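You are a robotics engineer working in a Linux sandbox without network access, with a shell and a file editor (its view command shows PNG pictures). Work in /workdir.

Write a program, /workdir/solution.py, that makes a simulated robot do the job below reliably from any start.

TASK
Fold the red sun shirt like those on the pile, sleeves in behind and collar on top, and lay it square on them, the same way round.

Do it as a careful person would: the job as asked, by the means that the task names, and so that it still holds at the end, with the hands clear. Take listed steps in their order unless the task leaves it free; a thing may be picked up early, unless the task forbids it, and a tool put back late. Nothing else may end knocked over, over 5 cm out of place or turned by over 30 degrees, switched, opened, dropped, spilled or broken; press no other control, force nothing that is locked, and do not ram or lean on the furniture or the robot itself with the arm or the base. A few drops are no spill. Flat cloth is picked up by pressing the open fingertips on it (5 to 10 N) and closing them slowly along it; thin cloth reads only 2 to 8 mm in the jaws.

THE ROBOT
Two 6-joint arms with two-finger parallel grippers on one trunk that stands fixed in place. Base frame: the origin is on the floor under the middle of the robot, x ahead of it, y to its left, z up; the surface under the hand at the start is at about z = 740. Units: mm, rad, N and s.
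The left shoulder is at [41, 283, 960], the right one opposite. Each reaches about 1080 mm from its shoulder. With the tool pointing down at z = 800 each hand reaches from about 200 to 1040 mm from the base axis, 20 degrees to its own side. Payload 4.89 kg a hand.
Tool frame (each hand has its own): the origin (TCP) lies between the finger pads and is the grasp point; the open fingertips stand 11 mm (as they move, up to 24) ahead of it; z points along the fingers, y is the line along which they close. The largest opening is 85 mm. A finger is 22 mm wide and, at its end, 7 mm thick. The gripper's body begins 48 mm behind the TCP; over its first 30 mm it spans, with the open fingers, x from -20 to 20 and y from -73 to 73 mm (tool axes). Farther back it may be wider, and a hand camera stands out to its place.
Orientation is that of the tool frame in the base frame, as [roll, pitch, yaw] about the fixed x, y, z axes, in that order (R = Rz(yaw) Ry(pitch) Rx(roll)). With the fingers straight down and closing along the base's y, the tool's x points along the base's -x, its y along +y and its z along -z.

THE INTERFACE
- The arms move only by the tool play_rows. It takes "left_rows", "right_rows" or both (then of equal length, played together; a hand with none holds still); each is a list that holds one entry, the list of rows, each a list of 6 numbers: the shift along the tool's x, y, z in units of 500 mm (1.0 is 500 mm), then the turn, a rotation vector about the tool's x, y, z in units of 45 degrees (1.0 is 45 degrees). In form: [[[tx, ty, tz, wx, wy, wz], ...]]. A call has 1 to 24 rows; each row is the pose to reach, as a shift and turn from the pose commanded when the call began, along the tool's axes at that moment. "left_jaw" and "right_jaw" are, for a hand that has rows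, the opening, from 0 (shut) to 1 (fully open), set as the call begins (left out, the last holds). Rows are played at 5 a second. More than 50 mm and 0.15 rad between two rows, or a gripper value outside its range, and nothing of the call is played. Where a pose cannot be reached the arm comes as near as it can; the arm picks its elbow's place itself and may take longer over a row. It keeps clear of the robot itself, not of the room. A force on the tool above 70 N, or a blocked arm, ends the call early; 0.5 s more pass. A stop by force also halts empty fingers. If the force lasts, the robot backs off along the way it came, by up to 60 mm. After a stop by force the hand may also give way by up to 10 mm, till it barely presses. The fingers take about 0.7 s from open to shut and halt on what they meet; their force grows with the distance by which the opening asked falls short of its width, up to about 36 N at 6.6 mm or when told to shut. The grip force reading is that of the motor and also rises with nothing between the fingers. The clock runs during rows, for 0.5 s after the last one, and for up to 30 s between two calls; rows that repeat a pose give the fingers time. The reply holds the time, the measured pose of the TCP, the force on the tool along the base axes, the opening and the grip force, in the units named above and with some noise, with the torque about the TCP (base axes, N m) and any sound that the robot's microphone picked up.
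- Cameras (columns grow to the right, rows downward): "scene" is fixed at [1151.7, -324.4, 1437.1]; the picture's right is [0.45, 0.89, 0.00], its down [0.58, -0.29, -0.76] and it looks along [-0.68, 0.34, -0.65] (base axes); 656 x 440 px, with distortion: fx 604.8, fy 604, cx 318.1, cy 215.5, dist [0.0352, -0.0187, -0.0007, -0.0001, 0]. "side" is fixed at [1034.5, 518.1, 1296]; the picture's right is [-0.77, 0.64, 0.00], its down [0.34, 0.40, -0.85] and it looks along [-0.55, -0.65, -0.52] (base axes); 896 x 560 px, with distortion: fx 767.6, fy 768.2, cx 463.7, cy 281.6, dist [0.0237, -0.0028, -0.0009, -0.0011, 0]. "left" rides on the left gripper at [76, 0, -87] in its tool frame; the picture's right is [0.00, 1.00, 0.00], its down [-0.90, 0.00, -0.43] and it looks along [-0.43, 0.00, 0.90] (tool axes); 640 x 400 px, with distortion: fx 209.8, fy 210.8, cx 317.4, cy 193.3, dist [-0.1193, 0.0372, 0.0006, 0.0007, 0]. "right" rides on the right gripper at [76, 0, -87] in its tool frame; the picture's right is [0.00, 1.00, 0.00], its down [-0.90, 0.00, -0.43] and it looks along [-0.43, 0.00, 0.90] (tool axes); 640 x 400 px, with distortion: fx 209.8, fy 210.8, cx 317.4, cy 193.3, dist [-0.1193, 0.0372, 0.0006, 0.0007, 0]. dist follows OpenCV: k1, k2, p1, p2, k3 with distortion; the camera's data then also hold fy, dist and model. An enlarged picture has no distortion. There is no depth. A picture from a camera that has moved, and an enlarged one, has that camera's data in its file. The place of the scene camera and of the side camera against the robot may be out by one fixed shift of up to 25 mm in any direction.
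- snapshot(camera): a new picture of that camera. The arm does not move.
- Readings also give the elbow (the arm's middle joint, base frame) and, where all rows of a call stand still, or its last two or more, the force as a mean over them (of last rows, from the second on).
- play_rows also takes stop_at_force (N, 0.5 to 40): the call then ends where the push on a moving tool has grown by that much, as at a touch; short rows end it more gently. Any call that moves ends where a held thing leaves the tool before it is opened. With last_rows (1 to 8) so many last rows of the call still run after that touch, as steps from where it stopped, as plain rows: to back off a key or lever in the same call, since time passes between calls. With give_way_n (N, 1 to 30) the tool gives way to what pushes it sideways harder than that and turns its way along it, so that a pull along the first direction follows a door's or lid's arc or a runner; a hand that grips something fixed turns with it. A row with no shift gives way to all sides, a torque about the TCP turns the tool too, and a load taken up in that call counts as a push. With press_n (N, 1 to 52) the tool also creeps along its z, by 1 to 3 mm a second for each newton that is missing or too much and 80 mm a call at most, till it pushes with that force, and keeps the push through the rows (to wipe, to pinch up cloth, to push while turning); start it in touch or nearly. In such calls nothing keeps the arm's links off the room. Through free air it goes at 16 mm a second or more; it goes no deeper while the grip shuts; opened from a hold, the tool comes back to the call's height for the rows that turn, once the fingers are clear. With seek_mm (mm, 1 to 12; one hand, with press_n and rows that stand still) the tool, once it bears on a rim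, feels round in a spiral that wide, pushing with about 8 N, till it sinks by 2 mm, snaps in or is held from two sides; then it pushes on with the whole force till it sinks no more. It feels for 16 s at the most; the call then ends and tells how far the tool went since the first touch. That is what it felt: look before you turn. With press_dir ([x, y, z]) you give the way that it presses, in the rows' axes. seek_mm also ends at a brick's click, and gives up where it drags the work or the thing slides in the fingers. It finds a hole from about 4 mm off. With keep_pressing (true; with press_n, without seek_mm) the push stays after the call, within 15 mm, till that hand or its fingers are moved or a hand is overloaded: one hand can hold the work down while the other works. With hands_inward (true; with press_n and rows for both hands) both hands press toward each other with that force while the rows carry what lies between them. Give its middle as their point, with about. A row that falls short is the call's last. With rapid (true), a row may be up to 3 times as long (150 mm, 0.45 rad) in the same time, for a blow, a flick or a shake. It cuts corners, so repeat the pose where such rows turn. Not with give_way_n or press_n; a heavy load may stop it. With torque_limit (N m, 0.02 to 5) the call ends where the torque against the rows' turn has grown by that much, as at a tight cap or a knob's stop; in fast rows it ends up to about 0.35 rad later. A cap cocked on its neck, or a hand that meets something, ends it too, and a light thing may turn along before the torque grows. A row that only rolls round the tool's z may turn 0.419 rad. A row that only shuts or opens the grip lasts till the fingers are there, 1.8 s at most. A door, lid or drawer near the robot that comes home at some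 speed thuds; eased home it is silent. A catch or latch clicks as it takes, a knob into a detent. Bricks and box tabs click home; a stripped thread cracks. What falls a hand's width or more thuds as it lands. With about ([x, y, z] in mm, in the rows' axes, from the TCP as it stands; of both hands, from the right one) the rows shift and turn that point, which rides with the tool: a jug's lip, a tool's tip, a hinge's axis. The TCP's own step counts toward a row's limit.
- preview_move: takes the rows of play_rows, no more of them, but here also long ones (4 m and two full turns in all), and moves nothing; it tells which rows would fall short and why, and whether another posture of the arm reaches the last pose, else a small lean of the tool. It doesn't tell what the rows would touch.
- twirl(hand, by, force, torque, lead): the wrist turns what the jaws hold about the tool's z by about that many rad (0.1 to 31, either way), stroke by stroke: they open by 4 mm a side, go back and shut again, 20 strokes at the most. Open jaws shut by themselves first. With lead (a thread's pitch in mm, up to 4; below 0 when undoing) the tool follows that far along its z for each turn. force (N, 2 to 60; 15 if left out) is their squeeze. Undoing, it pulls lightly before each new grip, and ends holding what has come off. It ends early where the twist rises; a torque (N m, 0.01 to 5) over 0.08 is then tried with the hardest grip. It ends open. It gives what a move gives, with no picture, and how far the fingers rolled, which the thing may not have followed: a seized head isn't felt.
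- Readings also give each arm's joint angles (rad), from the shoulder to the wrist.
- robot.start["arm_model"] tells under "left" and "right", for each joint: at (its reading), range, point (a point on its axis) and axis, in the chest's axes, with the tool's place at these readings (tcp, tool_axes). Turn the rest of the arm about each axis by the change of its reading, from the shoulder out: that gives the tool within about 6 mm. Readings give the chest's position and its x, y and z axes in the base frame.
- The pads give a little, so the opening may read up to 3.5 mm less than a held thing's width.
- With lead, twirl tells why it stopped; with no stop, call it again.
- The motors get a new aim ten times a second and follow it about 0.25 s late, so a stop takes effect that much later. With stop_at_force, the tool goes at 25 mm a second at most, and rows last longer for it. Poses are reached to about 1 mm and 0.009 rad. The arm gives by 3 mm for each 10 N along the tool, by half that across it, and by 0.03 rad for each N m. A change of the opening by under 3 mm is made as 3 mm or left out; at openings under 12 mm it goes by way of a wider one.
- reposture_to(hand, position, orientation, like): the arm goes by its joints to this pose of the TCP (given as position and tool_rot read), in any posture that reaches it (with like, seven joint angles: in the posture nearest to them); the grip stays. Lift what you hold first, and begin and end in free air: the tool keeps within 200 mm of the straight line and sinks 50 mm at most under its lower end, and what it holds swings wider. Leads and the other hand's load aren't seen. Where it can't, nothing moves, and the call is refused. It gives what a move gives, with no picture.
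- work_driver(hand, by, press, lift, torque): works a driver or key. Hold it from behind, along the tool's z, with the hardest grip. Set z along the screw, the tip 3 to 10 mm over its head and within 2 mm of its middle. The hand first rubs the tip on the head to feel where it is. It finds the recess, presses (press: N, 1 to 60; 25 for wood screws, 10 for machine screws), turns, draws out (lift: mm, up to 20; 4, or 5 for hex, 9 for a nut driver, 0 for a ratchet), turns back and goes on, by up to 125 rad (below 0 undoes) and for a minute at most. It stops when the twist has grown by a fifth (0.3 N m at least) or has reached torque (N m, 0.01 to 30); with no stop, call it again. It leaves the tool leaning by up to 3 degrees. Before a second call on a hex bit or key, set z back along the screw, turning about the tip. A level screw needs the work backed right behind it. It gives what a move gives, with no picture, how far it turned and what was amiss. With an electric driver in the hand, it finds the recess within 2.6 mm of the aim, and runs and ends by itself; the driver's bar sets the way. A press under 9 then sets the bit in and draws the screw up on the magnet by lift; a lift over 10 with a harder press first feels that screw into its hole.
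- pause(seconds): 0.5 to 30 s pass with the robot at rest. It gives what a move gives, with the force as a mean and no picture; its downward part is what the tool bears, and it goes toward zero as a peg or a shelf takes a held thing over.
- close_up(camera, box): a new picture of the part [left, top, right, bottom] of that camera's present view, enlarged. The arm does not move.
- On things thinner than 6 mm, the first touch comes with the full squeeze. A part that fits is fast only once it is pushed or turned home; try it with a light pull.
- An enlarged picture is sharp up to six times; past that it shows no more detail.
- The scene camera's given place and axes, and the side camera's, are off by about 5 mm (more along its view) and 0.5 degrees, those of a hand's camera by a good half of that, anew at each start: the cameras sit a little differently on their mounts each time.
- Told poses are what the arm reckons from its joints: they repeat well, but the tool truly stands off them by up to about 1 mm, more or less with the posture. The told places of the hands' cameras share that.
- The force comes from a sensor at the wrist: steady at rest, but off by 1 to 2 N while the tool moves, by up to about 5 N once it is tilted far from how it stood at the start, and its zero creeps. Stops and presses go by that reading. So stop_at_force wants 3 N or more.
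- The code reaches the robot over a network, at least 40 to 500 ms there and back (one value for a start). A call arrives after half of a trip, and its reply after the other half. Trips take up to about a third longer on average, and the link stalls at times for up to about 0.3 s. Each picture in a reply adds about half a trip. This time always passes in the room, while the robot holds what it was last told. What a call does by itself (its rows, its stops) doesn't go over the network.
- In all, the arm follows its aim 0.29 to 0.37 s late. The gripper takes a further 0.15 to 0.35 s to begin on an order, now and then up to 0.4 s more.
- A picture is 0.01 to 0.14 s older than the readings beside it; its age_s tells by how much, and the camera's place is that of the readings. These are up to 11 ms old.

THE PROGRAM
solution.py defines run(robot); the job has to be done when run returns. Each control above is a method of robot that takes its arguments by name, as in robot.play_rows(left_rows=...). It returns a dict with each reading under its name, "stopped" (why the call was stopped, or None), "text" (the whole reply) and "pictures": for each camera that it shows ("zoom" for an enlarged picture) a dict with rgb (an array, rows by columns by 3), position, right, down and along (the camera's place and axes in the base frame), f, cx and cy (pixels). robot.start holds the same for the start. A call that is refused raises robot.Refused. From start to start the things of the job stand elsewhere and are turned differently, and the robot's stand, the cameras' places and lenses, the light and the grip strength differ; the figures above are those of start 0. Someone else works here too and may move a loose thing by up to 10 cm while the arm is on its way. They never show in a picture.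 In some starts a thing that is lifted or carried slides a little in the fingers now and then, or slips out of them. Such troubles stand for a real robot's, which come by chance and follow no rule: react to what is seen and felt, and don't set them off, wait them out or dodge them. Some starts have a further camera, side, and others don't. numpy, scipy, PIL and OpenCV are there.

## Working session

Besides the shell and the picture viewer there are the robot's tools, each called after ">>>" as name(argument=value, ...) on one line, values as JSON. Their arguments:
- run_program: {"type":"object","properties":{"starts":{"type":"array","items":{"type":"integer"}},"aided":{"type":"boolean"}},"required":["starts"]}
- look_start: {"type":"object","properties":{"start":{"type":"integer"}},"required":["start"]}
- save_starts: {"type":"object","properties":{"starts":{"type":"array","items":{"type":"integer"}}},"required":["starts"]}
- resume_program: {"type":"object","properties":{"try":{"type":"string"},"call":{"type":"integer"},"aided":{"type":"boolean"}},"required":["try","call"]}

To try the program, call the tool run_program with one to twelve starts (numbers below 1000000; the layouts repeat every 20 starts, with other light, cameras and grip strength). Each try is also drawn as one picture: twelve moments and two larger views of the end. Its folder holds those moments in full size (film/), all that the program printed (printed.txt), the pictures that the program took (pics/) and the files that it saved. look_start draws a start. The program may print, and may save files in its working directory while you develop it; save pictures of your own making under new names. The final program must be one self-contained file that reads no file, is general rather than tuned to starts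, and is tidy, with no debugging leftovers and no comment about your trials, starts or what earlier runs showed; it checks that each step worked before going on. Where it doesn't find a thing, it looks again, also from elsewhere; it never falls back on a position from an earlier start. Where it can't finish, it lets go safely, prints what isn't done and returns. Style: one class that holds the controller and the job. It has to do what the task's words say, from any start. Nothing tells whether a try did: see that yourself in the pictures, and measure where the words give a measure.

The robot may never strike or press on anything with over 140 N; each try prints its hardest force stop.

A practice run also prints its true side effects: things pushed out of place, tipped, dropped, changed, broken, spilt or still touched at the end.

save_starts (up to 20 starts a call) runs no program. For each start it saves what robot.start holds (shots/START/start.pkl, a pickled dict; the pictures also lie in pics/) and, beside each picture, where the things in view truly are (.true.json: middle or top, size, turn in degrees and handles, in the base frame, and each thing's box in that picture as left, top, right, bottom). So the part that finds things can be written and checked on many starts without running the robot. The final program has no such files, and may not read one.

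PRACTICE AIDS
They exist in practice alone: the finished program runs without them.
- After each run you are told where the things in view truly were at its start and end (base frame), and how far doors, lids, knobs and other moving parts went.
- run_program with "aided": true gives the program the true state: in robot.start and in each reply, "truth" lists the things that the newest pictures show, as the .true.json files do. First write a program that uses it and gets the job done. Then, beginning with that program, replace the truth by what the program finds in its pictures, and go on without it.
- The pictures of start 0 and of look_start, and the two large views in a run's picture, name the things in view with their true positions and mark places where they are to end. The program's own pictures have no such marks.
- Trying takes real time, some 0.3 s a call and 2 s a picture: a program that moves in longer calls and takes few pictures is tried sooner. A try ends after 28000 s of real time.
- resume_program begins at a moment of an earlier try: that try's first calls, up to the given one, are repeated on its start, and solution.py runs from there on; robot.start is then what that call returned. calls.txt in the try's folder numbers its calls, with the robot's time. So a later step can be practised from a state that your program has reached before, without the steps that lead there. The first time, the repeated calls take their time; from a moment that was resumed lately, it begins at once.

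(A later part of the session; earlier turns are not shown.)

```bash
cd /workdir; sed -n 520,840p src/c_job.py
```

```text
    def likely_ends(self, laid, sleeves):
        """Two points to stretch the shirt between, its sleeves where they can be told; or None."""
        points, sure = self.sight.points, [sleeve for sleeve in sleeves if sleeve.score > 0.35]
        if len(sure) == 2:
            return [sleeve.spot for sleeve in sure]
        for spot in self.held if laid else []:
            if sure and (distance(spot, sure[0].other) < 160 or laid == 'strip' and distance(spot, sure[0].spot) > 300):
                return [spot, sure[0].spot]
        if laid == 'strip':
            return [self.held[0], corner(points, bearing(points.mean(0) - self.held[0]))]
        if laid == 'hem':
            return [corner(points, 30), corner(points, 150)]
        return None

    def open_up(self):
        """Makes the move that brings the shirt nearest to lying flat, by what shows and how it was last laid."""
        laid, self.laid = self.laid, None
        # Laid by its sleeves, the shirt has its top turned over, so the sun then tells nothing.
        front_up = self.sight.letters or self.sight.sun and laid != 'pair'
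        if laid == 'pair' or laid == 'hem' and front_up:
            score, facing = find_hem(self.sight, 0 if laid == 'pair' else -90)
            if score > 0.5 and self.lay_by_hem(facing, front_up, laid == 'hem'):
                return
        sleeves = find_sleeves(self.sight)
        ends = self.likely_ends(laid, sleeves)
        if ends and distance(*ends) > 150 and self.lay_by_two(ends):
            return
        odds = [(sleeve.score * self.chance.uniform(0.5, 1), sleeve.spot) for sleeve in sleeves]
        guesses = [spot for score, spot in sorted(odds, key=lambda odd: -odd[0]) if score > 0.08]
        guesses += [corner(self.sight.points, angle) for angle in self.angles]
        self.angles = self.angles[1:] + self.angles[:1]
        if not any(self.lay_by_one(guess) for guess in guesses):
            raise Trouble('the shirt is out of reach')

    def spread(self):
        """Works on the shirt till it lies flat with its back up, and gives its frame."""
        while self.rounds < ROUNDS:
            self.rounds += 1
            if self.covered:
                self.attempt(self.clear_pile, self.let_go)
            self.look()
            frame, flatness = fit_flat(self.sight)
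            if not self.sight.sun and flatness > 0.74 - 0.003 * self.rounds:
                self.laid = None
                return frame
            self.open_up()
        raise Trouble('it could not be spread out')

    # ----- folding -----

    def plan_fold(self, paths, closing, leeway, steady, arc, landing):
        """The strain, the pinches and the stops for taking cloth through a low arc along each hand's (from, to)."""
        shifts = {hand: end - start for hand, (start, end) in paths.items()}
        grips, strain = self.grips({hand: path[0] for hand, path in paths.items()}, closing, leeway,
                                   shifts=shifts if steady else None)
        stops = [{hand: (at(grips[hand][0][:2] + shift * (1 - np.cos(turn)) / 2,
                            10 + (landing - 10) * turn / np.pi + arc * np.linalg.norm(shift) / 2 * np.sin(turn)),
                         grips[hand][1] if steady else yaw_and_lean(grips[hand][1])[0])
                  for hand, shift in shifts.items()} for turn in np.radians([25, 50, 75, 100, 125, 150, 177])]
        return max(strain, self.route(stops, grips)[1]), grips, stops

    def turn_over(self, moves, closing, arc, landing, opening=26.0, steady=False):
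        """Turns cloth over along each (from, to) of moves; if steady, the hands keep their lean where they can."""
        for leeway, keep in ((10, True), (20, True)) * steady + ((10, False), (30, False), (50, False)):
            strain, grips, stops = min((self.plan_fold(dict(zip(hands, moves)), closing, leeway, keep, arc, landing)
                                        for hands in (HANDS, HANDS[::-1])), key=lambda plan: plan[0])
            if strain < FORBIDDEN:
                hands = list(stops[0])
                self.pinch(grips, hands, opening, landing)
                self.carry(hands, stops, step=25)
                self.release(hands)
                return
        raise Trouble('a fold is out of reach')

    def refit(self, frame, outlines):
        """Looks at the shirt and gives its frame anew, by its collar and some other outlines."""
        self.look(8)
        frame, fits = fit_outlines(self.sight, frame, [(COLLAR, 7), *outlines], 24, 6)
        if fits[0] < 0.4:
            raise Trouble('the collar no longer lies flat')
        return frame

    def fold_side(self, frame, side):
        """Folds a side in by its sleeve and its hem. The crease tapers, so that the hem ends up hidden."""
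        uv = local(frame, np.concatenate([self.usable(hand) for hand in HANDS])) * [1, side]
        moves = []
        for part, angle, slack in zip((uv[:, 0] > -235, uv[:, 0] <= -235), (70, 120), (14, -18)):
            u, v = corner(uv[part], angle)
            moves.append(place(frame, [(u, side * v), (u, side * (2 * self.pile.half_width + slack - v))]))
        self.turn_over(moves, frame.angle + 90, 0.55, 15)

    def turn_cuff_in(self, frame, side):
        """Turns in a cuff that has fallen back over the crease, if one shows as a step in the outline."""
        levels = np.arange(-35, -160, -4)
        reach = profile(self.sight.points, frame, side, levels)
        first = np.argmax(reach[4:] - reach[:-4])
        crease, cuff = reach[first], reach[first + 4:first + 9].max()
        if reach[first + 4] - crease < 7:
            return False
        spot = levels[first] - 24, side * max(crease + 13, cuff - 8)
        self.turn_over([place(frame, [spot, (-115, -side * 5)])], frame.angle, 0.6, 22)
        return True

    def slide_shirt_near(self, frame):
        """Slides the shirt by its folded side to the table's near edge, so that its far side is in easy reach."""
        goal = Frame(np.array([self.near_edge + 14 + self.pile.half_width, frame.origin[1]]), 90)
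        self.slide({hand: (place(frame, uv), place(goal, uv)) for hand, uv in zip(HANDS, ((-80, 66), (-350, 58)))}, 0, 6, 5)
        return goal

    def fold_sides(self, frame):
        """Folds both sides in with their sleeves, the near one first; gives the shirt's frame."""
        levels = np.arange(-40, -400, -20)
        outlines = [(SHOULDER * MIRROR, 8), (SIDE * MIRROR, 14)]
        for side in (1, -1):
            self.fold_side(frame, side)
            frame = self.refit(self.slide_shirt_near(frame) if side == 1 else frame, outlines)
            if self.turn_cuff_in(frame, side):
                frame = self.refit(frame, outlines)
            made = profile(self.sight.points, frame, side, levels)
            print('made', side, made.round().astype(int).tolist())
            if made[:8].min() < self.pile.half_width - 22 or made.max() > self.pile.half_width + 16:
                raise Trouble('a side did not fold in straight')
            outlines = [(np.stack([levels, side * made], -1), 6)]
        return frame

    def fold_hem(self, frame):
        """Folds the hem up to the collar; gives about where the packet lies, as a frame at the middle of that fold."""
        left, right = (profile(self.sight.points, frame, side, (-50, -80, -110, -360, -380, -400)) for side in (1, -1))
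        upper, lower = ((left - right) / 2).reshape(2, 3).mean(1)
        uv = local(frame, self.usable('right'))
        fold, moves = COLLAR_U - self.pile.length + FOLD_SHIFT, []
        for v in (60, -60):
            u = uv[np.abs(uv[:, 1] - lower - v) < 8, 0].min(initial=0) + 12
            moves.append(place(frame, [(u, lower + v), (2 * fold - u - 37, upper + v)]))
        self.turn_over(moves, frame.angle, 0.6, 25, opening=36, steady=True)
        return Frame(place(frame, (fold, upper)), frame.angle)

    def find_packet(self, frame):
        """Finds the folded shirt near a frame at the middle of its fold, and gives that frame anew.

        The hand looks just as it does at the pile, so that an error in its camera's place cancels out."""
        over = Frame(place(frame, (45, 0)), frame.angle - 180)
        height = 12 + self.pile.seen_height - self.pile.height
        self.sight = make_sight(*self.view_cloth(over, place(frame, (100, 0)), height))
        points, levels = self.sight.points, np.arange(25, 160, 10)
        for _ in range(3):
            u, v = local(frame, points).T
            middle = np.percentile(v, [3, 97]).mean()
            frame = Frame(place(frame, (u[np.abs(v - middle) < 40].min(), middle)), frame.angle)
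            left, right = (profile(points, frame, side, levels) for side in (1, -1))
            slope, middle = np.polyfit(levels, (left - right) / 2, 1)
            frame = Frame(place(frame, (0, middle)), frame.angle + np.degrees(np.arctan(slope)))
        length, width = np.ptp(local(frame, points), axis=0)
        print('packet', round(length), round(width), frame.origin.round(), round(frame.angle, 1), round(len(u) * CELL ** 2 / (length * width), 2))
        if (abs(length + FOLD_SHIFT - self.pile.length) > 40 or abs(width - 2 * self.pile.half_width) > 25
                or len(points) * CELL ** 2 < 0.75 * length * width):
            raise Trouble('the packet is not the shape of the pile')
        return frame

    # ----- stacking -----

    def fold_grips(self, packet, facing):
        """Poses for pinching the packet's fold, and the same as holds in a frame there that faces the given way."""
        frame = Frame(place(packet, (13, 0)), facing)
        grips, strain = self.grips({hand: place(frame, (0, side * FOLD_GRIP)) for hand, side in zip(HANDS, (1, -1))},
                                   facing, 0, -facing / 2)
        if strain >= FORBIDDEN:
            raise Trouble('the packet is out of reach')
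        unturn = Rotation.from_euler('z', -facing, degrees=True).as_matrix()
        return grips, {hand: (local(frame, tip[:2]), unturn @ axes) for hand, (tip, axes) in grips.items()}

    def by_fold(self, holds, frame, along, height, lean):
        """A stop at which the hands keep their holds and lean forward by about so much, and its strain."""
        turns = np.array([(-ahead, frame.angle + skew) for ahead in range(0, 81, 5) for skew in range(-35, 36, 5)])
        costs = 0.3 * (turns[:, 0] + lean) ** 2 + (turns[:, 1] - frame.angle) ** 2
        turns = Rotation.from_euler('yz', turns, degrees=True).as_matrix()
        return self.settle({hand: (np.tile(at(place(frame, offset + [along, 0]), height), (len(turns), 1)),
                                   turns @ axes, costs) for hand, (offset, axes) in holds.items()})

    def drape_stops(self, holds, fold):
        """The stops for laying the hanging packet on a pile with that fold, and their worst strain."""
        stops = [self.by_fold(holds, fold, along, self.pile.height + height, lean) for along, height, lean in DRAPE]
        return [stop for stop, _ in stops], max(strain for _, strain in stops)

    def draw_pile_near(self, holds):
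        """Slides the pile toward the robot under a light press, if the left arm can't reach its far end."""
        if not self.find_pile_again(self.pile.sun.origin):
            raise Trouble('the pile was lost from sight')
        self.home = self.home or self.pile
        folds = (Frame(place(self.home.fold, (-nearer, 0)), self.pile.fold.angle) for nearer in range(0, 180, 10))
        goal = next((fold for fold in folds if self.drape_stops(holds, fold)[1] < EASY), None)
        if goal is None:
            raise Trouble('the pile is out of reach')
        shift, middle = goal.origin - self.pile.fold.origin, self.pile.corners.mean(0)
        if distance(shift, 0) > 5:
            self.slide({'right': (middle, middle + shift + 14 * unit(shift))}, goal.angle, self.pile.height, 8)
            self.pile = self.pile.shifted(shift)
            if not self.find_pile_again(self.pile.sun.origin):
                raise Trouble('the pile was lost from sight')

    def push_pile_back(self):
        """Slides the pile back to where it stood, with the fingertips low against it; tells whether it had to."""
        length = local(self.pile.fold, self.home.fold.origin)[0] if self.home else 0.0
        if length < 12:
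            return False
        fold = self.pile.fold
        axes = attitude(fold.angle, 35 * towards(fold.angle))
        above, before, end, clear, away = ({'right': (at(place(fold, (along, 0)), height), axes)} for along, height in
                                           ((-50, 120), (-45, 1), (length + 3, 1), (length - 40, 8), (length - 45, 130)))
        self.move_empty({'left': ASIDE['left'], **above}, jaws={'right': FULL_OPENING})
        self.travel([before, end], step=16, anyhow=True)
        self.pile = self.pile.shifted(length * towards(fold.angle))
        self.move_empty(clear)
        self.move_empty(away)
        return True

    def clear_pile(self):
        """Takes the shirt off the pile if it lies there, and puts the pile back in its place."""
        self.move_empty({'left': ASIDE['left']})
        if not self.find_pile_again(self.pile.sun.origin):
            grips, _ = self.grips({'right': self.pile.sun.origin}, self.pile.fold.angle + 90, 90)
            self.pinch(grips, ['right'], 40, self.pile.height + 45, self.pile.height)
            self.carry(['right'], [{'right': (at(self.spot('right'), 420), self.yaw('right'))}])
            self.lay_strip('right')
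            if not self.find_pile_again(self.pile.sun.origin):
                raise Trouble('the shirt did not come off the pile')
        self.covered = False
        self.push_pile_back()

    def drape(self, holds, packet):
        """Lifts the packet that the hands hold, turns it, and lays it on the pile from its collar to its fold."""
        halfway = Frame((packet.origin + self.pile.corners.mean(0)) / 2, (packet.angle + self.pile.fold.angle) / 2)
        approach = [self.by_fold(holds, *stop)[0] for stop in
                    ((packet, -30, 90, 0), (packet, -55, 190, 0), (packet, -30, 290, 0), (halfway, 0, 300, 30))]
        stops = self.drape_stops(holds, self.pile.fold)[0]
        self.covered = True
        self.carry(HANDS, approach + stops[:1], step=32)
        self.carry(HANDS, stops[1:], step=22)
        self.stay(HANDS, {hand: 36 for hand in HANDS})
        self.travel([self.by_fold(holds, self.pile.fold, -50, self.pile.height + height, lean)[0]
                     for height, lean in ((38, 45), (130, 30))], step=25, anyhow=True)
        self.move_empty({'left': ASIDE['left']})

    def find_shirt_on_pile(self):
        """The frame of the shirt's print, where it lies face up and flat on the pile."""
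        top = self.view_stack(self.pile.sun.origin)
        if top is None or not 10 < top.height - self.pile.seen_height < 52:
            raise Trouble('it does not lie flat on the pile')
        return top.sun

    def check_edges(self):
        sides, ends = self.overhang()
        if sides > 15 or ends > 21:
            raise Trouble('cloth sticks out over the pile')

    def stack(self, frame):
        """Lays the packet on the pile with its front up, and sees that it lies square and the pile is in its place."""
        packet = self.find_packet(frame)
        self.draw_pile_near(self.fold_grips(packet, wrap(packet.angle + 180))[1])
        packet = self.find_packet(packet)
        facing = wrap(packet.angle + 180)
        grips, holds = self.fold_grips(packet, facing)
        self.pinch(grips, HANDS, 40, 25)
        self.drape(holds, Frame(packet.origin, facing))
        sun = self.find_shirt_on_pile()
        offset, turn = local(self.pile.sun, sun.origin), wrap(sun.angle - self.pile.sun.angle)
        print('offset', offset.round(), round(turn, 1))
        if np.any(np.abs(offset) > (22, 20)) or abs(turn) > 7:
            raise Trouble('it does not lie square on the pile')
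        self.check_edges()
        for _ in range(2):
            if self.push_pile_back():
                sun = self.find_shirt_on_pile()
                angle = sun.angle - turn
                self.pile = self.pile._replace(sun=Frame(place(Frame(sun.origin, angle), -offset), angle))
                self.check_edges()
        if distance(self.pile.sun.origin, self.home.sun.origin) > 40:
            raise Trouble('the pile is not back in its place')

    # ----- the whole -----

    @staticmethod
    def attempt(*steps):
        """Takes each of the steps, whatever came of the one before."""
        for step in steps:
            with suppress(Trouble):
                step()

    def work(self):
        self.survey()
        while True:
            try:
                self.stack(self.fold_hem(self.fold_sides(self.spread())))
                return
            except Trouble:
                self.attempt(self.let_go)
                if self.rounds >= ROUNDS - 12 * self.covered:
                    raise

    def run(self):
        try:
            self.work()
        except Trouble as trouble:
            print('Not done: the shirt does not lie neatly folded on the pile, because %s.' % trouble)
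            self.attempt(self.let_go, self.push_pile_back)
        self.attempt(lambda: self.move_empty(ASIDE, jaws={hand: FULL_OPENING for hand in HANDS}))


def run(robot):
    Job(robot).run()
```

```bash
cd /workdir; cat src/a_head.py src/b_vision.py
```

```text
"""Folds the sun shirt like those on the pile and lays it square on them.

The shirt is opened by its sleeves and then drawn out by its hem, so that it lies flat with its back
up. Its sides are folded in and its hem is folded up to the collar. The packet is lifted by that fold,
turned over and draped onto the pile. After every step a hand's camera tells what came of it.

Lengths are in mm and angles in degrees. On the shirt, u runs from the back of the neck away from the
hem and v runs to the left of that.
"""
from collections import namedtuple
from contextlib import suppress

import cv2
import numpy as np
from scipy import ndimage
from scipy.spatial.transform import Rotation

HANDS = ('left', 'right')
TABLE_Z = 740.0
FINGERTIP = 23.0
FULL_OPENING = 85.0

Frame = namedtuple('Frame', 'origin angle')
Sight = namedtuple('Sight', 'view mask points depth seams sun letters')
Sleeve = namedtuple('Sleeve', 'score spot other')
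Stack = namedtuple('Stack', 'sun height mask')


class Trouble(Exception):
    """A step did not go as planned."""


# ----- geometry -----

DOWN = np.diag([-1.0, 1.0, -1.0])


def unit(vector):
    vector = np.asarray(vector, float)
    return vector / np.maximum(np.linalg.norm(vector, axis=-1, keepdims=True), 1e-9)


def distance(a, b):
    return np.linalg.norm(np.subtract(a, b), axis=-1)


def towards(degrees):
    return np.stack([np.cos(np.radians(degrees)), np.sin(np.radians(degrees))], -1)


def bearing(vector):
    return float(np.degrees(np.arctan2(vector[1], vector[0])))


def wrap(degrees, period=360.0):
    return (degrees + period / 2) % period - period / 2


def at(xy, height):
    """The point that stands so high over the table."""
    return np.array([xy[0], xy[1], TABLE_Z + height])


def place(frame, uv):
    """Points given in a frame, as points of the table."""
    return frame.origin + np.asarray(uv, float) @ towards([frame.angle, frame.angle + 90])


def local(frame, xy):
    """Points of the table, as points in a frame."""
    return (xy - frame.origin) @ towards([frame.angle, frame.angle + 90]).T


def attitude(yaw, lean=(0, 0)):
    """Tool axes: fingers down, turned by yaw, then leaning along the level vector(s) lean."""
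    lean = np.radians(np.asarray(lean, float))
    axis = np.stack([lean[..., 1], -lean[..., 0], np.zeros_like(lean[..., 0])], -1)
    return Rotation.from_rotvec(axis).as_matrix() @ Rotation.from_euler('z', yaw, degrees=True).as_matrix() @ DOWN


def yaw_and_lean(axes):
    """The inverse of attitude."""
    lean = unit(axes[:2, 2]) * np.degrees(np.arccos(np.clip(-axes[2, 2], -1, 1)))
    upright = attitude(0, lean) @ DOWN
    return bearing(-(upright.T @ axes)[:2, 0]), lean


# ----- the arms' reach and clearance -----

EASY, FORBIDDEN = 350.0, 20000.0
RADII = np.array([58, 58, 58, 48, 48, 48, 52, 50, 50, 50, 50, 46, 46, 40, 30, 30, 18, 26], float)
LEANS = np.array([(ahead, aside) for ahead in range(-20, 91, 5) for aside in range(-80, 81, 5)
                  if np.hypot(ahead, aside) < 45 or np.hypot(ahead, aside) <= 90 and ahead % 10 == aside % 10 == 0])


def arm_geometry(model, chest):
    """The place of an arm's base and the lengths of its links."""
    point, axis = np.array(model['point']) + chest, np.array(model['axis'])
    across = axis[1]
    upper, fore = (np.linalg.norm(np.cross(point[b] - point[a], across)) for a, b in ((1, 3), (3, 4)))
    return dict(base=np.array([*point[0, :2], point[1, 2]]), upper=upper, fore=fore,
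                shoulder=(point[1] - point[0]) @ across, offset=(point[5] - point[0]) @ across,
                wrist=abs((point[6] - point[5]) @ axis[5]), hand=abs((model['tcp'] + chest - point[5]) @ axis[6]))


def penalty(excess):
    return FORBIDDEN * np.minimum(excess, 1) + 500 * excess


def posture(arm, tip, axes):
    """For fingertips at tip with each of the tool axes given: the arm's strain, and the arm as a chain of balls."""
    x, y, z = axes[..., 0], axes[..., 1], axes[..., 2]
    tcp = tip - FINGERTIP * z
    centre = tcp - arm['hand'] * z
    out = centre - arm['base']
    pan = np.arctan2(out[:, 1], out[:, 0]) - np.arcsin(arm['offset'] / np.hypot(out[:, 0], out[:, 1]).clip(200))
    ahead = np.stack([np.cos(pan), np.sin(pan), 0 * pan], -1)
    across = np.stack([-np.sin(pan), np.cos(pan), 0 * pan], -1)
    link = unit(np.cross(z, across))
    knuckle = centre - arm['wrist'] * link
    wrist = knuckle - arm['offset'] * across
    far, high = ((wrist - arm['base']) * ahead).sum(-1), wrist[:, 2] - arm['base'][2]
    span = np.hypot(far, high)
    rise = np.arctan2(high, far) + np.arccos(
        np.clip((span ** 2 + arm['upper'] ** 2 - arm['fore'] ** 2) / (2 * span * arm['upper']), -1, 1))
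    elbow = arm['base'] + arm['upper'] * (np.cos(rise)[:, None] * ahead + np.sin(rise)[:, None] * [0, 0, 1])
    inner = elbow + arm['shoulder'] * across
    balls = np.stack([inner - 0.25 * (elbow - arm['base']), inner,
                      *(elbow + share * (wrist - elbow) for share in np.linspace(0, 1, 5)),
                      (wrist + knuckle) / 2, knuckle, *(centre + along * z for along in (0, -25, 60, 120)),
                      tcp - 70 * z, tcp - 50 * z + 45 * y, tcp - 50 * z - 45 * y, tcp, tcp + 76 * x - 87 * z], 1)
    slack = arm['upper'] + arm['fore'] - span
    roll = np.degrees(np.arccos(np.clip(-(x * link).sum(-1), -1, 1)))
    over_table = balls[:, :, 2] - RADII - TABLE_Z
    excess = (np.maximum(0, 8 - slack) + np.maximum(0, roll - 165)
              + np.maximum(0, 55 - over_table[:, :11].min(1))
              + np.maximum(0, 4 - over_table[:, [11, 12, 13, 14, 15, 17]].min(1))
              + 100 * np.maximum(0, np.abs((z * across).sum(-1)) - 0.85))
    return np.maximum(0, 30 - slack) ** 2 + penalty(excess), balls


def crowding(balls, others):
    """The strain of each chain of balls for coming near the other arm's."""
    gap = (distance(balls[:, :, None], others[None, None]) - RADII[:, None] - RADII).min((1, 2))
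    return np.maximum(0, 55 - gap) ** 2 + penalty(np.maximum(0, 22 - gap))


# ----- pictures, redrawn as plans of the table -----

CELL = 1.5
GRID = np.stack(np.meshgrid(np.arange(560, 1300, CELL), np.arange(-660, 660, CELL), indexing='ij'), -1)
TURNS = 12


def project(picture, points):
    """The pixels at which a picture shows points of the base frame."""
    offset = np.asarray(points, float) - picture['position']
    depth = np.maximum(offset @ picture['along'], 1e-3)
    x, y = offset @ picture['right'] / depth, offset @ picture['down'] / depth
    k1, k2, p1, p2, k3 = picture.get('dist', np.zeros(5))
    r2 = x * x + y * y
    gain = 1 + r2 * (k1 + r2 * (k2 + r2 * k3))
    u = x * gain + 2 * p1 * x * y + p2 * (r2 + 2 * x * x)
    v = y * gain + 2 * p2 * x * y + p1 * (r2 + 2 * y * y)
    return np.stack([picture['f'] * u + picture['cx'], picture.get('fy', picture['f']) * v + picture['cy']], -1)


def plan_view(picture, height):
    """The picture redrawn on the grid, for things that lie so high over the table."""
    points = np.concatenate([GRID, np.full(GRID.shape[:2] + (1,), TABLE_Z + height)], -1)
    pixels = project(picture, points).astype(np.float32)
    return cv2.remap(picture['rgb'], pixels[..., 0], pixels[..., 1], cv2.INTER_LINEAR).astype(np.float32)


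def seen_at(picture, xy, height, plan_height):
    """Where points so high over the table appear in the picture's plan view for another height."""
    eye = np.asarray(picture['position'], float) - at((0, 0), 0)
    return eye[:2] + (xy - eye[:2]) * (eye[2] - plan_height) / (eye[2] - height)


def cells(points):
    return np.clip(np.rint((points - GRID[0, 0]) / CELL).astype(int), 0, np.array(GRID.shape[:2]) - 1)


def lookup(image, points):
    """The image's values at points of the table."""
    index = cells(points)
    return image[..., index[..., 0], index[..., 1]]


def morph(mask, how, radius):
    disc = cv2.getStructuringElement(cv2.MORPH_ELLIPSE, (2 * int(radius / CELL) + 1,) * 2)
    return cv2.morphologyEx(mask.astype(np.uint8), how, disc) > 0


def hull_mask(points):
    mask = np.zeros(GRID.shape[:2], np.uint8)
    return cv2.fillConvexPoly(mask, cv2.convexHull(cells(points)[:, ::-1].astype(np.int32)), 1) > 0


def blobs(mask, least):
    """The parts of a mask that cover at least so many square mm, largest first."""
    labels, _ = ndimage.label(mask)
    sizes = np.bincount(labels.ravel())[1:] * CELL ** 2
    return [labels == k + 1 for k in np.argsort(-sizes) if sizes[k] >= least]


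def colours(view):
    """Masks of the red cloth and of its yellow print."""
    r, g, b = view[..., 0], view[..., 1], view[..., 2]
    red = (r - g > 0.14 * r + 4) & (r - b > 0.16 * r + 4) & (g - b < 0.7 * (r - g))
    yellow = (g - b > 0.1 * g + 6) & (g - b >= 0.7 * (r - g)) & (r > 0.9 * g) & morph(red, cv2.MORPH_CLOSE, 40)
    return red, yellow


def cloth_mask(view):
    red, yellow = colours(view)
    return morph(ndimage.binary_fill_holes(morph(red | yellow, cv2.MORPH_CLOSE, 4)), cv2.MORPH_OPEN, 2)


def table_edges(view):
    """The x of the table's near edge and the y of its left edge, by the step in colour there; or None."""
    x, y = GRID[:, 0, 0], GRID[0, :, 1]
    bare = np.where((morph(view.sum(2) > 0, cv2.MORPH_ERODE, 6) & ~cloth_mask(view))[..., None], view, np.nan)
    edges = []
    for places, band in ((x[x < 760], bare[x < 760][:, np.abs(y - 250) < 150]),
                         (y[y > 400], bare[np.abs(x - 850) < 150][:, y > 400].swapaxes(0, 1))):
        steps = np.median(np.nan_to_num(distance(band[8:], band[:-8])), 1)
        if steps.max() < 40:
            return None
        edges.append(np.median(places[4:-4][steps > 0.8 * steps.max()]))
    return edges


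def find_suns(view):
    """The middles of the printed suns that show whole, or nearly so."""
    discs = blobs(morph(colours(view)[1], cv2.MORPH_OPEN, 6), 900)
    return [GRID[disc].mean(0) for disc in discs if disc.sum() * CELL ** 2 < 4500]


def lettering(view, face):
    """The points of the pale lettering within a mask of cloth."""
    blue = view[..., 2]
    return GRID[face & (blue > 1.5 * np.median(blue[face]) + 10)] if face.any() else GRID[face]


def find_print(view, near, within):
    """The frame of a shirt's print: the sun's middle, and the way to the collar by the lettering; or None."""
    suns = [sun for sun in find_suns(view) if distance(sun, near) < within]
    if not suns:
        return None
    sun = min(suns, key=lambda middle: distance(middle, near))
    letters = lettering(view, morph(cloth_mask(view), cv2.MORPH_ERODE, 3) & (np.abs(distance(GRID, sun) - 72) < 28))
    if len(letters) * CELL ** 2 < 250:
        return None
    across = np.linalg.svd(letters - letters.mean(0), full_matrices=False)[2][1]
    return Frame(sun, bearing(across * np.sign(across @ (sun - letters.mean(0)))))


def depth_map(mask):
    """How far each cell lies inside the mask's outline; below zero outside."""
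    inside, outside = (cv2.distanceTransform(part.astype(np.uint8), cv2.DIST_L2, 5) for part in (mask, ~mask))
    return CELL * np.where(mask, inside - 0.5, 0.5 - outside)


def seam_maps(view, depth):
    """For each of TURNS directions, how plainly (0 to 1) a thin dark line runs that way at each cell."""
    inner = (depth > 3).astype(np.float32)
    light = np.log(view[..., 0] + view[..., 1] + 10)
    filled = cv2.GaussianBlur(light * inner, (0, 0), 2) / (cv2.GaussianBlur(inner, (0, 0), 2) + 1e-4)
    light = np.where(inner > 0, light, filled)
    offsets = np.stack(np.mgrid[-10:11, -10:11], -1) * CELL
    maps = []
    for angle in np.arange(TURNS) * 180 / TURNS:
        along, across = offsets @ towards(angle) / 6.0, offsets @ towards(angle + 90) / 1.6
        bell = np.exp(-(along ** 2 + across ** 2) / 2)
        kernel = bell * (across ** 2 - (bell * across ** 2).sum() / bell.sum()) / bell.sum()
        maps.append(np.clip((cv2.filter2D(light, -1, kernel) - 0.012) / 0.012, 0, 1) * (depth > 6))
    return np.array(maps, np.float32)


def make_sight(view, mask):
    depth = depth_map(mask)
    sun = (colours(view)[1] & (depth > 3)).sum() * CELL ** 2 > 200
    letters = len(lettering(view, depth > 10)) * CELL ** 2 > 200
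    return Sight(view, mask, GRID[mask], depth, seam_maps(view, depth), sun, letters)


# ----- the shirt's pattern, and finding its parts -----

def line(*corners):
    """Points about 8 mm apart along a chain of corners."""
    pieces = [np.linspace(a, b, max(2, int(distance(a, b) / 8)), endpoint=False) for a, b in zip(corners, corners[1:])]
    return np.concatenate(pieces + [[corners[-1]]])


COLLAR_U, SUN_U, HEM_U = 13.0, -143.0, -425.0
MIRROR = np.array([1, -1])
COLLAR = line((8, -58), (11, -50), (2, -28), (0, 0), (2, 28), (11, 50), (8, 58))
SHOULDER = line((3, 64), (-26, 124))
SIDE = line((-195, 160), (-380, 160))
FLAT = ((COLLAR, 7), (SHOULDER, 8), (SHOULDER * MIRROR, 8), (SIDE, 16), (SIDE * MIRROR, 16))


class Pile(namedtuple('Pile', 'sun height seen_height half_width length')):
    """The pile: the frame of its top shirt's print, its height as felt and as seen, and its size."""

    @property
    def fold(self):
        return Frame(place(self.sun, (COLLAR_U - SUN_U - self.length, 0)), self.sun.angle)

    @property
    def corners(self):
        return place(self.fold, [(along, side * self.half_width) for along in (0, self.length) for side in (1, -1)])

    def shifted(self, shift):
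        return self._replace(sun=Frame(self.sun.origin + shift, self.sun.angle))


def corner(points, angle, depth=26.0):
    """A spot just inside the cloth where it reaches farthest in a direction."""
    tip = points[np.argmax(points @ towards(angle))]
    return points[distance(points, tip) < depth].mean(0)


def outline(mask):
    """The mask's outline as evenly spaced points, 3 mm apart."""
    contours = cv2.findContours(mask.astype(np.uint8), cv2.RETR_EXTERNAL, cv2.CHAIN_APPROX_NONE)[0]
    index = max(contours, key=len)[:, 0]
    ring = ndimage.gaussian_filter1d(GRID[index[:, 1], index[:, 0]], 1.5, axis=0, mode='wrap')
    run = np.cumsum(distance(ring, np.roll(ring, 1, 0)))
    return np.stack([np.interp(np.arange(run[0], run[-1], 3.0), run, ring[:, k]) for k in (0, 1)], -1)


def set_down(points, origins, firsts, seconds):
    """Points of a pattern, set down at each origin with that origin's two axes."""
    return origins[:, None] + points[:, :1] * firsts[:, None] + points[:, 1:] * seconds[:, None]


def on_edge(sight, points, slack):
    """The share of each line of points that lies on the cloth's outline."""
    return np.exp(-(lookup(sight.depth, points) / slack) ** 2).mean(-1)


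def on_seam(sight, points, slack):
    """The share of each line of points that has a seam running along it."""
    ahead = unit(np.gradient(points, axis=-2))
    turn = np.rint(np.arctan2(ahead[..., 1], ahead[..., 0]) / np.pi * TURNS).astype(int) % TURNS
    index = cells(points + np.arange(-slack, slack + 0.1, CELL)[:, None, None, None] * ahead[..., ::-1] * MIRROR)
    return sight.seams[turn, index[..., 0], index[..., 1]].max(0).mean(-1)


def find_sleeves(sight):
    """The likeliest sleeves that lie out over the table, best first.

    A sleeve is a square corner of the outline with a stitched cuff on one side and the armhole behind it.
    Each is given by the upper end of its cuff, and with the place where the other would lie on a flat shirt."""
    ring = outline(sight.mask)
    tips = np.concatenate([ring, ring])
    cuffs, tops = (np.concatenate([unit(np.roll(ring, way * steps, 0) - ring) for way in (1, -1)])
                   for steps in (22, -38))

    def edge(slack, *corners):
        return on_edge(sight, set_down(line(*corners), tips, cuffs, tops), slack)

    def seam(slack, *corners):
        return on_seam(sight, set_down(line(*corners), tips, cuffs, tops), slack)

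    opening = np.degrees(np.arccos(np.clip((cuffs * tops).sum(1), -1, 1)))
    armhole = np.maximum(seam(12, (8, 131), (43, 121), (70, 99), (88, 72)),
                         0.8 * seam(12, (6, 126), (40, 98), (68, 68), (84, 42)))
    score = (np.exp(-((opening - 86) / 28) ** 4) * (lookup(sight.depth, tips + 40 * (cuffs + tops)) > 0)
             * edge(6, (0, 0), (90, 0)) * edge(9, (0, 0), (0, 133)) * seam(4.5, (10, 12), (75, 12))
             * (0.4 + 0.6 * edge(14, (96, 8), (100, 36))) * (0.2 + 0.8 * armhole)
             * (1 - 0.7 * seam(15, (12, 45), (55, 38))) * (1 - 0.7 * seam(6, (115, 12), (150, 12))))
    found = []
    for _ in range(2):
        best = np.argmax(score)
        tip, cuff, top = tips[best], cuffs[best], tops[best]
        found.append(Sleeve(score[best], tip + 15 * cuff + 14 * top, tip + 290 * cuff + 385 * top))
        score = np.where(distance(tips, tips[best]) < 130, 0, score)
    return found


def find_hem(sight, facing):
    """How well a whole, straight hem faces about that way, and the way that it faces."""
    best = 0.0, facing
    for angle in facing + np.arange(-40, 41, 10):
        left, right = (sight.points[np.argmax(sight.points @ towards(angle + off))] for off in (45, -45))
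        width = distance(left, right)
        if 255 < width < 345:
            frame = Frame(right, bearing(left - right))
            body = place(frame, line((25, 30), (25, 130), (width - 25, 130), (width - 25, 30)))
            score = (on_edge(sight, place(frame, line((0, 0), (width, 0))), 22)
                     * on_seam(sight, place(frame, line((25, 10), (width - 25, 10)))[None], 15)[0]
                     * (lookup(sight.depth, body) > 0).mean() ** 3)
            best = max(best, (score, frame.angle - 90))
    return best


def fit_outlines(sight, frame, outlines, reach, swing):
    """The frame nearby in which the outlines (points, slack) lie best on the cloth's, and how well each does."""
    for shrink in (1.0, 0.2):
        steps = np.linspace(-shrink, shrink, 15)
        shifts = np.stack(np.meshgrid(steps * reach, steps * reach, steps * swing), -1).reshape(-1, 3)
        origins, angles = frame.origin + shifts[:, :2], frame.angle + shifts[:, 2]
        fits = np.array([on_edge(sight, set_down(points, origins, towards(angles), towards(angles + 90)), slack)
                         for points, slack in outlines])
        best = np.argmax(fits.sum(0))
        frame = Frame(origins[best], angles[best])
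    return frame, fits[:, best]


def profile(points, frame, side, levels):
    """How far the points reach out to a side (1 or -1) of a frame, at each of some levels of u."""
    u, v = local(frame, points).T
    return np.array([(side * v)[np.abs(u - level) < 2].max(initial=0) for level in levels])


def fit_flat(sight):
    """The frame of a shirt that lies flat with its collar to the robot's left, and how well (0 to 1) it lies."""
    top = sight.points[sight.points[:, 1] > sight.points[:, 1].max() - 50]
    frame, fits = fit_outlines(sight, Frame(np.array([top[:, 0].mean(), top[:, 1].max() - 20]), 90), FLAT, 45, 21)
    u, v = local(frame, sight.points).T
    hem = u[np.abs(v) < 100].min(initial=0)
    creases = lookup(sight.seams, place(frame, np.stack(np.mgrid[-220:-45:3, -75:76:3], -1))).max(0).mean()
    sleeves = min(profile(sight.points, frame, side, range(-160, -50, 10)).max() for side in (1, -1))
    return frame, min(fits[0] - 0.08, fits.min(), 1.4 - abs(hem - HEM_U) / 60, 1 - 5 * creases, (sleeves - 150) / 30)
```

```bash
cd /workdir; cat src/z_dev.py; cat dev/lg.sh; ls dev; ls runs | tail -30
```

```text
# ===== development wrapper =====
import sys, time, pickle, os, traceback
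RESUME = None
HEM_FACES = {'pair': 0, 'hem': -90}
TROUBLES = 9
BARE = False
ROUNDS = 14


def _r(x):
    return np.round(np.asarray(x, float)).astype(int).tolist()


def _pile(p):
    if len(p) == 6:
        return Pile(Frame(p[0], p[1][1]), p[2], p[2] - 6, p[3], p[4])
    if np.ndim(p[4]):
        return Pile(Frame(*p[0]), p[1], p[1] - 6, p[2], p[3])
    return Pile(Frame(*p[0]), *p[1:])


class Dev(Job):
    n = 0
    calls = 0

    def ask(s, control, **a):
        s.calls += 1
        r = Job.ask(s, control, **a)
        if control == 'snapshot':
            s.wide = r['pictures'][a['camera']]; s.views = getattr(s, 'views', [])[-1:] + [s.wide]
        if control == 'close_up':
            s.zoom = r['pictures']['zoom']
        for t in r.get('truth') or []:
            if 'own_corners' in t:
                s.truth = t
            else:
                s.others = {**getattr(s, 'others', {}), t['name']: t}
        return r

    def play(s, rows, jaws=None, **how):
        t = time.time(); ok = Job.play(s, rows, jaws, **dict(how)); r = s.reply
        print('    play', s.calls, len(rows), {k: v for k, v in how.items() if k != 'press_dir'} or '', 't', r['time'],
              *['%s %s yaw%.0f lean%.0f e%.0f w%s' % (h[0].upper(), _r(s.measured(h)[0] - [0, 0, 740]), s.yaw(h), np.hypot(*yaw_and_lean(s.pose[h][1])[1]),
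                                              np.linalg.norm(s.measured(h)[0] - rows[-1][h][0]), r[h + '_width']) for h in rows[0]],
              (r['stopped'] or '')[:70] if 'stop_at_force' not in how else '', 'real %.0f' % (time.time() - t))
        for l in r['text'].split('\n'):
            if 'reach' in l or 'sound' in l or 'heard' in l:
                print('   !', l[:200])
        return ok

    def picture(s, view, name, marks=()):
        im = np.ascontiguousarray(view[:400, :840][::-1, ::-1, ::-1].astype('u1'))
        px = lambda p: (int((600 - p[1]) / CELL), int((1160 - p[0]) / CELL))
        for p, c in marks:
            cv2.circle(im, px(p), 4, c, 1)
        s.n += 1
        cv2.imwrite('%02d_%s.png' % (s.n, name), im)

    def look(s, height=6.0):
        Job.look(s, height)
        g = s.sight; marks = []
        t = getattr(s, 'truth', None)
        if t:
            marks = list(zip([*t['own_corners'], t['neck']], [(0, 255, 0)] * 2 + [(255, 0, 0)] * 2 + [(255, 255, 255)]))
        name = str(s.laid) if height == 6 else 'fold'
        s.picture(g.view[:, 280:][:, :560].repeat(1, 0) if 0 else g.view, name, marks)
        state = {k: getattr(s, k) for k in ('near_edge', 'left_edge', 'laid', 'held')}
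        state['pile'] = (tuple(s.pile.sun), *s.pile[1:]); state['home'] = s.home and (tuple(s.home.sun), *s.home[1:])
        pickle.dump(dict(p=s.wide, z=s.zoom, height=height, state=state, truth=t, calls=s.calls), open('st%02d.pkl' % s.n, 'wb'))
        if height == 6:
            fr, flat = fit_flat(g)
            print('LOOK', s.n, 'call', s.calls, 't', s.reply['time'], s.laid, 'sun' * int(g.sun) + '/' + 'letters' * int(g.letters), 'flat %.2f' % flat, _r(fr.origin), round(fr.angle),
                  'sleeves', [('%.2f' % a, _r(b)) for a, b, c in find_sleeves(g)],
                  'hem %.2f %.0f' % find_hem(g, HEM_FACES[s.laid]) if s.laid in HEM_FACES else '')
        else:
            print('LOOK', s.n, 'call', s.calls, 't', s.reply['time'], 'fold')
        if t:
            print('  truth', [_r(c[:2]) for c in t['own_corners']], _r(t['neck']), t['lies_open'])

    def find_packet(s, frame):
        try:
            return Job.find_packet(s, frame)
        finally:
            s.picture(s.sight.view, 'packet')

    def view_stack(s, near):
        r = Job.view_stack(s, near)
        print('STACK', r and (_r(r[0].origin), round(r[0].angle, 1), float(r[1])), 'call', s.calls)
        return r

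    def overhang(s):
        s.views = []
        try:
            return Job.overhang(s)
        finally:
            uu, vv = np.meshgrid(np.arange(275, -45, -.8), np.arange(140, -140, -.8), indexing='ij')
            xy = place(s.pile.fold, np.stack([uu, vv], -1)); ims = []
            for p in s.views:
                px = project(p, np.concatenate([xy, np.full(xy.shape[:2] + (1,), 752 + s.pile.seen_height)], -1)).astype('f4')
                ims.append(cv2.remap(p['rgb'], px[..., 0], px[..., 1], cv2.INTER_CUBIC)[..., ::-1])
            im = np.ascontiguousarray(np.where((vv > 0)[..., None], ims[0], ims[-1]))
            q = lambda u, v: (int((140 - v) / .8), int((275 - u) / .8))
            cv2.rectangle(im, q(s.pile.length, s.pile.half_width), q(0, -s.pile.half_width), (0, 255, 0), 1)
            s.k = getattr(s, 'k', 0) + 1
            cv2.imwrite('s%02d_over.png' % s.k, im)

    def draw_pile_near(s, holds):
        Job.draw_pile_near(s, holds)
        if BARE:
            s.overhang()

    def shot(s, name, centre, half=170, cam=None):
        cam = cam or s.cam
        p = s.robot.snapshot(camera=cam)['pictures'][cam]; s.calls += 2
        c = np.asarray(centre, float); px = project(p, c); r = p['f'] * half / np.linalg.norm(c - p['position'])
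        H, W = p['rgb'].shape[:2]
        box = [int(np.clip(v, 0, m)) for v, m in zip((px[0] - r * 1.4, px[1] - r, px[0] + r * 1.4, px[1] + r), (W, H, W, H))]
        z = s.robot.close_up(camera=cam, box=box)['pictures']['zoom']
        s.k = getattr(s, 'k', 0) + 1
        cv2.imwrite('s%02d_%s.png' % (s.k, name), z['rgb'][..., ::-1])

    def carry(s, hands, *ways, step=45.0):
        Job.carry(s, hands, *ways, step=step)
        if step == 32:
            s.shot('hang', (s.pose['right'][0] + s.pose['left'][0]) / 2 - [0, 0, 130], 170, s.cam)

    def let_go(s):
        if sys.exc_info()[1]:
            print('TROUBLE', sys.exc_info()[1])
            s.troubles = getattr(s, 'troubles', 0) + 1
            if s.troubles > TROUBLES:
                s.rounds = ROUNDS
        Job.let_go(s)


def _traced(name):
    def call(s, *a, **k):
        show = lambda x: (round(float(x), 1) if np.ndim(x) == 0 else _r(x)) if isinstance(x, (np.ndarray, float, np.floating)) else \
            [show(y) for y in x] if isinstance(x, (list, tuple)) else '..' if isinstance(x, dict) else x
        print('  >', name, show(list(a)))
        r = getattr(Job, name)(s, *a, **k)
        if r is not None and r is not True:
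            print('  <', name, show(r))
        return r
    return call


for _name in 'measure_pile feel_height lay_by_one lay_by_two lay_by_hem hang turn_over fold_side slide_shirt_near turn_cuff_in fold_sides fold_hem stack clear_pile push_pile_back'.split():
    setattr(Dev, _name, _traced(_name))


def after(job):
    pass


def run(robot):
    sys.stdout = open('log.txt', 'w', buffering=1)
    RESUME = globals()['RESUME'] if robot.start['time'] > 1 else None
    try:
        if RESUME:
            robot.start.setdefault('arm_model', pickle.load(open('/workdir/shots/0/start.pkl', 'rb'))['arm_model'])
        job = Dev(robot)
        job.cam = 'side' if RESUME or 'side' in robot.start['pictures'] else 'scene'
        if RESUME:
            state = pickle.load(open(RESUME, 'rb'))['state']
            state['pile'] = _pile(state['pile']); state['home'] = state.get('home') and _pile(state['home'])
            state['laid'] = {'turn': 'hem'}.get(state['laid'], state['laid'])
            job.__dict__.update(state); job.survey = lambda: None
        job.run()
        job.shot('end', at(job.pile.corners.mean(0), 60), 150)
        print('TRUTH', getattr(job, 'truth', None))
        print('OTHERS', [t for k, t in getattr(job, 'others', {}).items() if 'shirt' in k or 'pile' in k])
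        after(job)
        print('END t', job.reply['time'], 'edges', job.near_edge, job.left_edge)
    except Exception:
        print(traceback.format_exc())
r=$1; shift
for k in "$@"; do echo "=== $k"; grep -E "^LOOK.*flat|^made|TROUBLE|^packet|^offset|^overhang|cuff_in True|Error|lay_by_hem \[.*True|Not done|clear_pile" /workdir/runs/${r}_start$k/log.txt | sed -E 's/ sleeves.*\)\]//' | cut -c1-170; done
__pycache__
all_left.png
all_right.png
all_scene.png
all_side.png
blind.py
cal.py
cat.py
chk.py
control.py
creases.py
crop.py
data.py
devjob.py
dry.py
ends.py
exp2.py
exp_a.py
exp_b.py
exp_c.py
exp_d.py
exp_e.py
exp_f.py
exp_g.py
exp_h.py
exp_pat.py
exp_transfer.py
fake.py
fl.py
foldview.py
geo.py
hc.py
hf.py
lg.sh
lib.py
m.png
m1.png
m2.png
mont.py
motion.py
o.png
piles.py
reach.py
shape.py
sheet.py
show.sh
st.py
t1.py
t10.py
t11.py
t12.py
t13.py
t2.py
t3.py
t3b.py
t4.py
t5.py
t6.py
t7.py
t8.py
t9.py
vision.py
029_start8
030_start8
031_start16
031_start2
032_start0
032_start1
032_start16
032_start8
033_start1
033_start16
033_start3
033_start8
034_start12
034_start13
034_start18
034_start19
034_start2
034_start7
035_start10
035_start13
035_start18
035_start19
035_start5
035_start7
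036_start10
036_start13
036_start14
036_start5
036_start6
036_start7
```

```bash
cd /workdir; for d in runs/033_* runs/034_* runs/035_* runs/036_*; do echo "== $d"; awk '/^packet/{p=$0; f=1; n=0} f&&/press_n/{print "   ", p; print "   ", $0} /^offset|^overhang|TROUBLE/{if(f) print "      ", $0} /^offset|TROUBLE/{f=0}' $d/log.txt | grep -v "press_n': 8" | cut -c1-150 | uniq; done 2>&1 | head -200
```

```text
== runs/033_start1
== runs/033_start16
== runs/033_start3
== runs/033_start8
== runs/034_start12
    packet 211 173 2 0.94
       overhang [-5. 10.] [ -2. -18.  -1. -19.]
    packet 213 175 5 0.92
        play 121 2 {'press_n': 6} t 285.4 L [801, 136, 10] yaw-1 lean20 e1 w5.1  real 15
    packet 213 175 5 0.92
        play 123 2 {'press_n': 6} t 289.7 R [680, 139, 12] yaw-1 lean15 e2 w7.3  real 22
       offset [ 2. -2.] -2.0
== runs/034_start13
== runs/034_start18
== runs/034_start19
    packet 221 179 1 0.9
       overhang [-4.  8.] [  1. -20.   0. -19.]
    packet 221 178 1 0.9
        play 121 2 {'press_n': 6} t 237.6 L [802, 154, 12] yaw-0 lean20 e2 w2.9  real 17
    packet 221 178 1 0.9
        play 123 2 {'press_n': 6} t 241.8 R [682, 153, 9] yaw-0 lean15 e2 w5.9  real 17
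       offset [-1. -8.] -6.3
== runs/034_start2
    packet 219 191 -4 0.9
       overhang [-4.  9.] [ -0. -18.   1. -20.]
    packet 219 191 -4 0.9
        play 136 2 {'press_n': 6} t 297.4 L [810, 148, 12] yaw3 lean20 e1 w6.8  real 15
    packet 219 191 -4 0.9
        play 138 2 {'press_n': 6} t 301.8 R [690, 142, 11] yaw3 lean15 e2 w6.8  real 19
       offset [-13. -10.] 1.8
== runs/034_start7
    packet 223 205 0 0.88
       overhang [-6. 11.] [  0. -18.   1. -20.]
    packet 224 205 1 0.88
        play 141 2 {'press_n': 6} t 304.8 L [829, 117, 11] yaw4 lean15 e1 w3.0  real 17
    packet 224 205 1 0.88
        play 143 2 {'press_n': 6} t 308.9 R [708, 110, 11] yaw4 lean20 e1 w5.5  real 24
       offset [ 16. -21.] 1.1
== runs/035_start10
    packet 220 200 -2 0.88
        play 190 2 {'press_n': 6} t 435.1 L [799, 143, 12] yaw-1 lean20 e1 w3.3  real 11
    packet 220 200 -2 0.88
        play 192 2 {'press_n': 6} t 439.8 R [678, 145, 12] yaw-1 lean15 e1 w5.5  real 13
       offset [10.  2.] -6.1
    packet 229 207 -12 0.86
    packet 225 199 -7 0.91
        play 389 2 {'press_n': 6} t 871.1 L [778, 126, 11] yaw-2 lean20 e0 w0.0  real 8
    packet 225 199 -7 0.91
        play 393 2 {'press_n': 6} t 878.6 L [776, 135, 11] yaw-2 lean20 e1 w1.9  real 8
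    packet 225 199 -7 0.91
        play 395 2 {'press_n': 6} t 883.1 R [658, 131, 11] yaw-2 lean15 e1 w6.3  real 10
       offset [24. -1.] -4.4
== runs/035_start13
    packet 221 187 -2 0.91
        play 137 2 {'press_n': 6} t 293.5 L [805, 164, 12] yaw6 lean20 e2 w6.4  real 11
    packet 221 187 -2 0.91
        play 139 2 {'press_n': 6} t 297.7 R [684, 151, 12] yaw6 lean15 e2 w5.9  real 12
       offset [ 16. -21.] -0.1
    packet 227 195 -13 0.87
        play 496 2 {'press_n': 6} t 1187.0 L [787, 159, 9] yaw-0 lean20 e2 w1.1  real 9
    packet 227 195 -13 0.87
        play 500 2 {'press_n': 6} t 1196.3 L [785, 167, 12] yaw-0 lean20 e0 w2.8  real 9
    packet 227 195 -13 0.87
        play 502 2 {'press_n': 6} t 1200.7 R [667, 160, 9] yaw-0 lean15 e2 w5.6  real 11
       offset [ 15. -12.] -6.3
== runs/035_start18
== runs/035_start19
    packet 222 190 -9 0.88
    packet 223 193 -10 0.86
        play 127 2 {'press_n': 6} t 240.9 L [780, 154, 13] yaw3 lean20 e2 w3.6  real 9
    packet 223 193 -10 0.86
        play 129 2 {'press_n': 6} t 245.1 R [662, 150, 9] yaw3 lean15 e1 w5.9  real 12
       offset [ 7. -5.] -4.9
== runs/035_start5
    packet 217 202 6 0.88
    packet 218 203 7 0.88
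        play 184 2 {'press_n': 6} t 381.0 L [806, 139, 12] yaw7 lean20 e1 w7.3  real 13
    packet 218 203 7 0.88
        play 186 2 {'press_n': 6} t 385.1 R [686, 123, 12] yaw7 lean15 e2 w5.9  real 11
       offset [ -3. -19.] 1.8
    packet 228 204 10 0.87
        play 383 2 {'press_n': 6} t 812.6 L [829, 142, 12] yaw7 lean15 e1 w6.3  real 7
    packet 228 204 10 0.87
        play 385 2 {'press_n': 6} t 816.8 R [708, 129, 14] yaw7 lean20 e2 w6.3  real 9
       offset [ 19. -19.] -1.3
== runs/035_start7
    packet 218 200 7 0.89
    packet 218 201 7 0.88
        play 131 2 {'press_n': 6} t 267.4 L [813, 147, 13] yaw10 lean20 e1 w4.8  real 13
    packet 218 201 7 0.88
        play 133 2 {'press_n': 6} t 271.6 R [692, 127, 11] yaw10 lean15 e1 w4.1  real 14
       offset [11. -9.] -0.8
== runs/036_start10
    packet 232 185 [743. 122.] 91.2 0.92
    packet 232 185 [744. 122.] 91.3 0.92
        play 115 2 {'press_n': 6} t 264.1 L [805, 136, 11] yaw1 lean20 e1 w1.5  real 32
    packet 232 185 [744. 122.] 91.3 0.92
        play 117 2 {'press_n': 6} t 268.6 R [683, 133, 13] yaw1 lean15 e2 w4.1  real 31
       offset [ 6. -8.] -3.5
== runs/036_start13
    packet 227 186 [755. 158.] 94.1 0.92
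        play 145 2 {'press_n': 6} t 342.9 L [815, 175, 12] yaw4 lean20 e1 w4.5  real 13
    packet 227 186 [755. 158.] 94.1 0.92
        play 147 2 {'press_n': 6} t 347.2 R [693, 167, 11] yaw4 lean15 e2 w5.6  real 15
       offset [ 7. -8.] -0.4
== runs/036_start14
       TROUBLE the packet is not the shape of the pile
    packet 239 181 [750. 163.] 92.3 0.91
        play 233 2 {'press_n': 6} t 597.9 L [811, 179, 12] yaw2 lean20 e0 w6.8  real 11
    packet 239 181 [750. 163.] 92.3 0.91
        play 235 2 {'press_n': 6} t 602.1 R [690, 175, 10] yaw2 lean15 e1 w7.2  real 10
       offset [-23.   4.] -4.9
== runs/036_start5
    packet 232 200 [748. 143.] 95.6 0.88
    packet 232 200 [748. 142.] 95.5 0.88
        play 218 2 {'press_n': 6} t 515.0 L [806, 160, 14] yaw6 lean20 e2 w6.3  real 10
    packet 232 200 [748. 142.] 95.5 0.88
        play 220 2 {'press_n': 6} t 519.2 R [687, 149, 10] yaw6 lean15 e2 w5.3  real 12
       offset [-8.  4.] 0.3
== runs/036_start6
    packet 228 182 [751. 155.] 87.6 0.92
        play 152 2 {'press_n': 6} t 393.6 L [812, 165, 13] yaw-2 lean20 e2 w5.3  real 12
    packet 228 182 [751. 155.] 87.6 0.92
        play 154 2 {'press_n': 6} t 398.4 R [692, 170, 8] yaw-2 lean15 e1 w6.7  real 16
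== runs/036_start7
    packet 234 176 [749. 139.] 92.9 0.93
    packet 233 176 [749. 139.] 92.7 0.93
        play 160 2 {'press_n': 6} t 359.3 L [810, 154, 14] yaw3 lean20 e1 w4.4  real 13
    packet 233 176 [749. 139.] 92.7 0.93
        play 162 2 {'press_n': 6} t 363.6 R [689, 150, 11] yaw3 lean16 e2 w5.2  real 20
       offset [-2.  1.] 18.2
```

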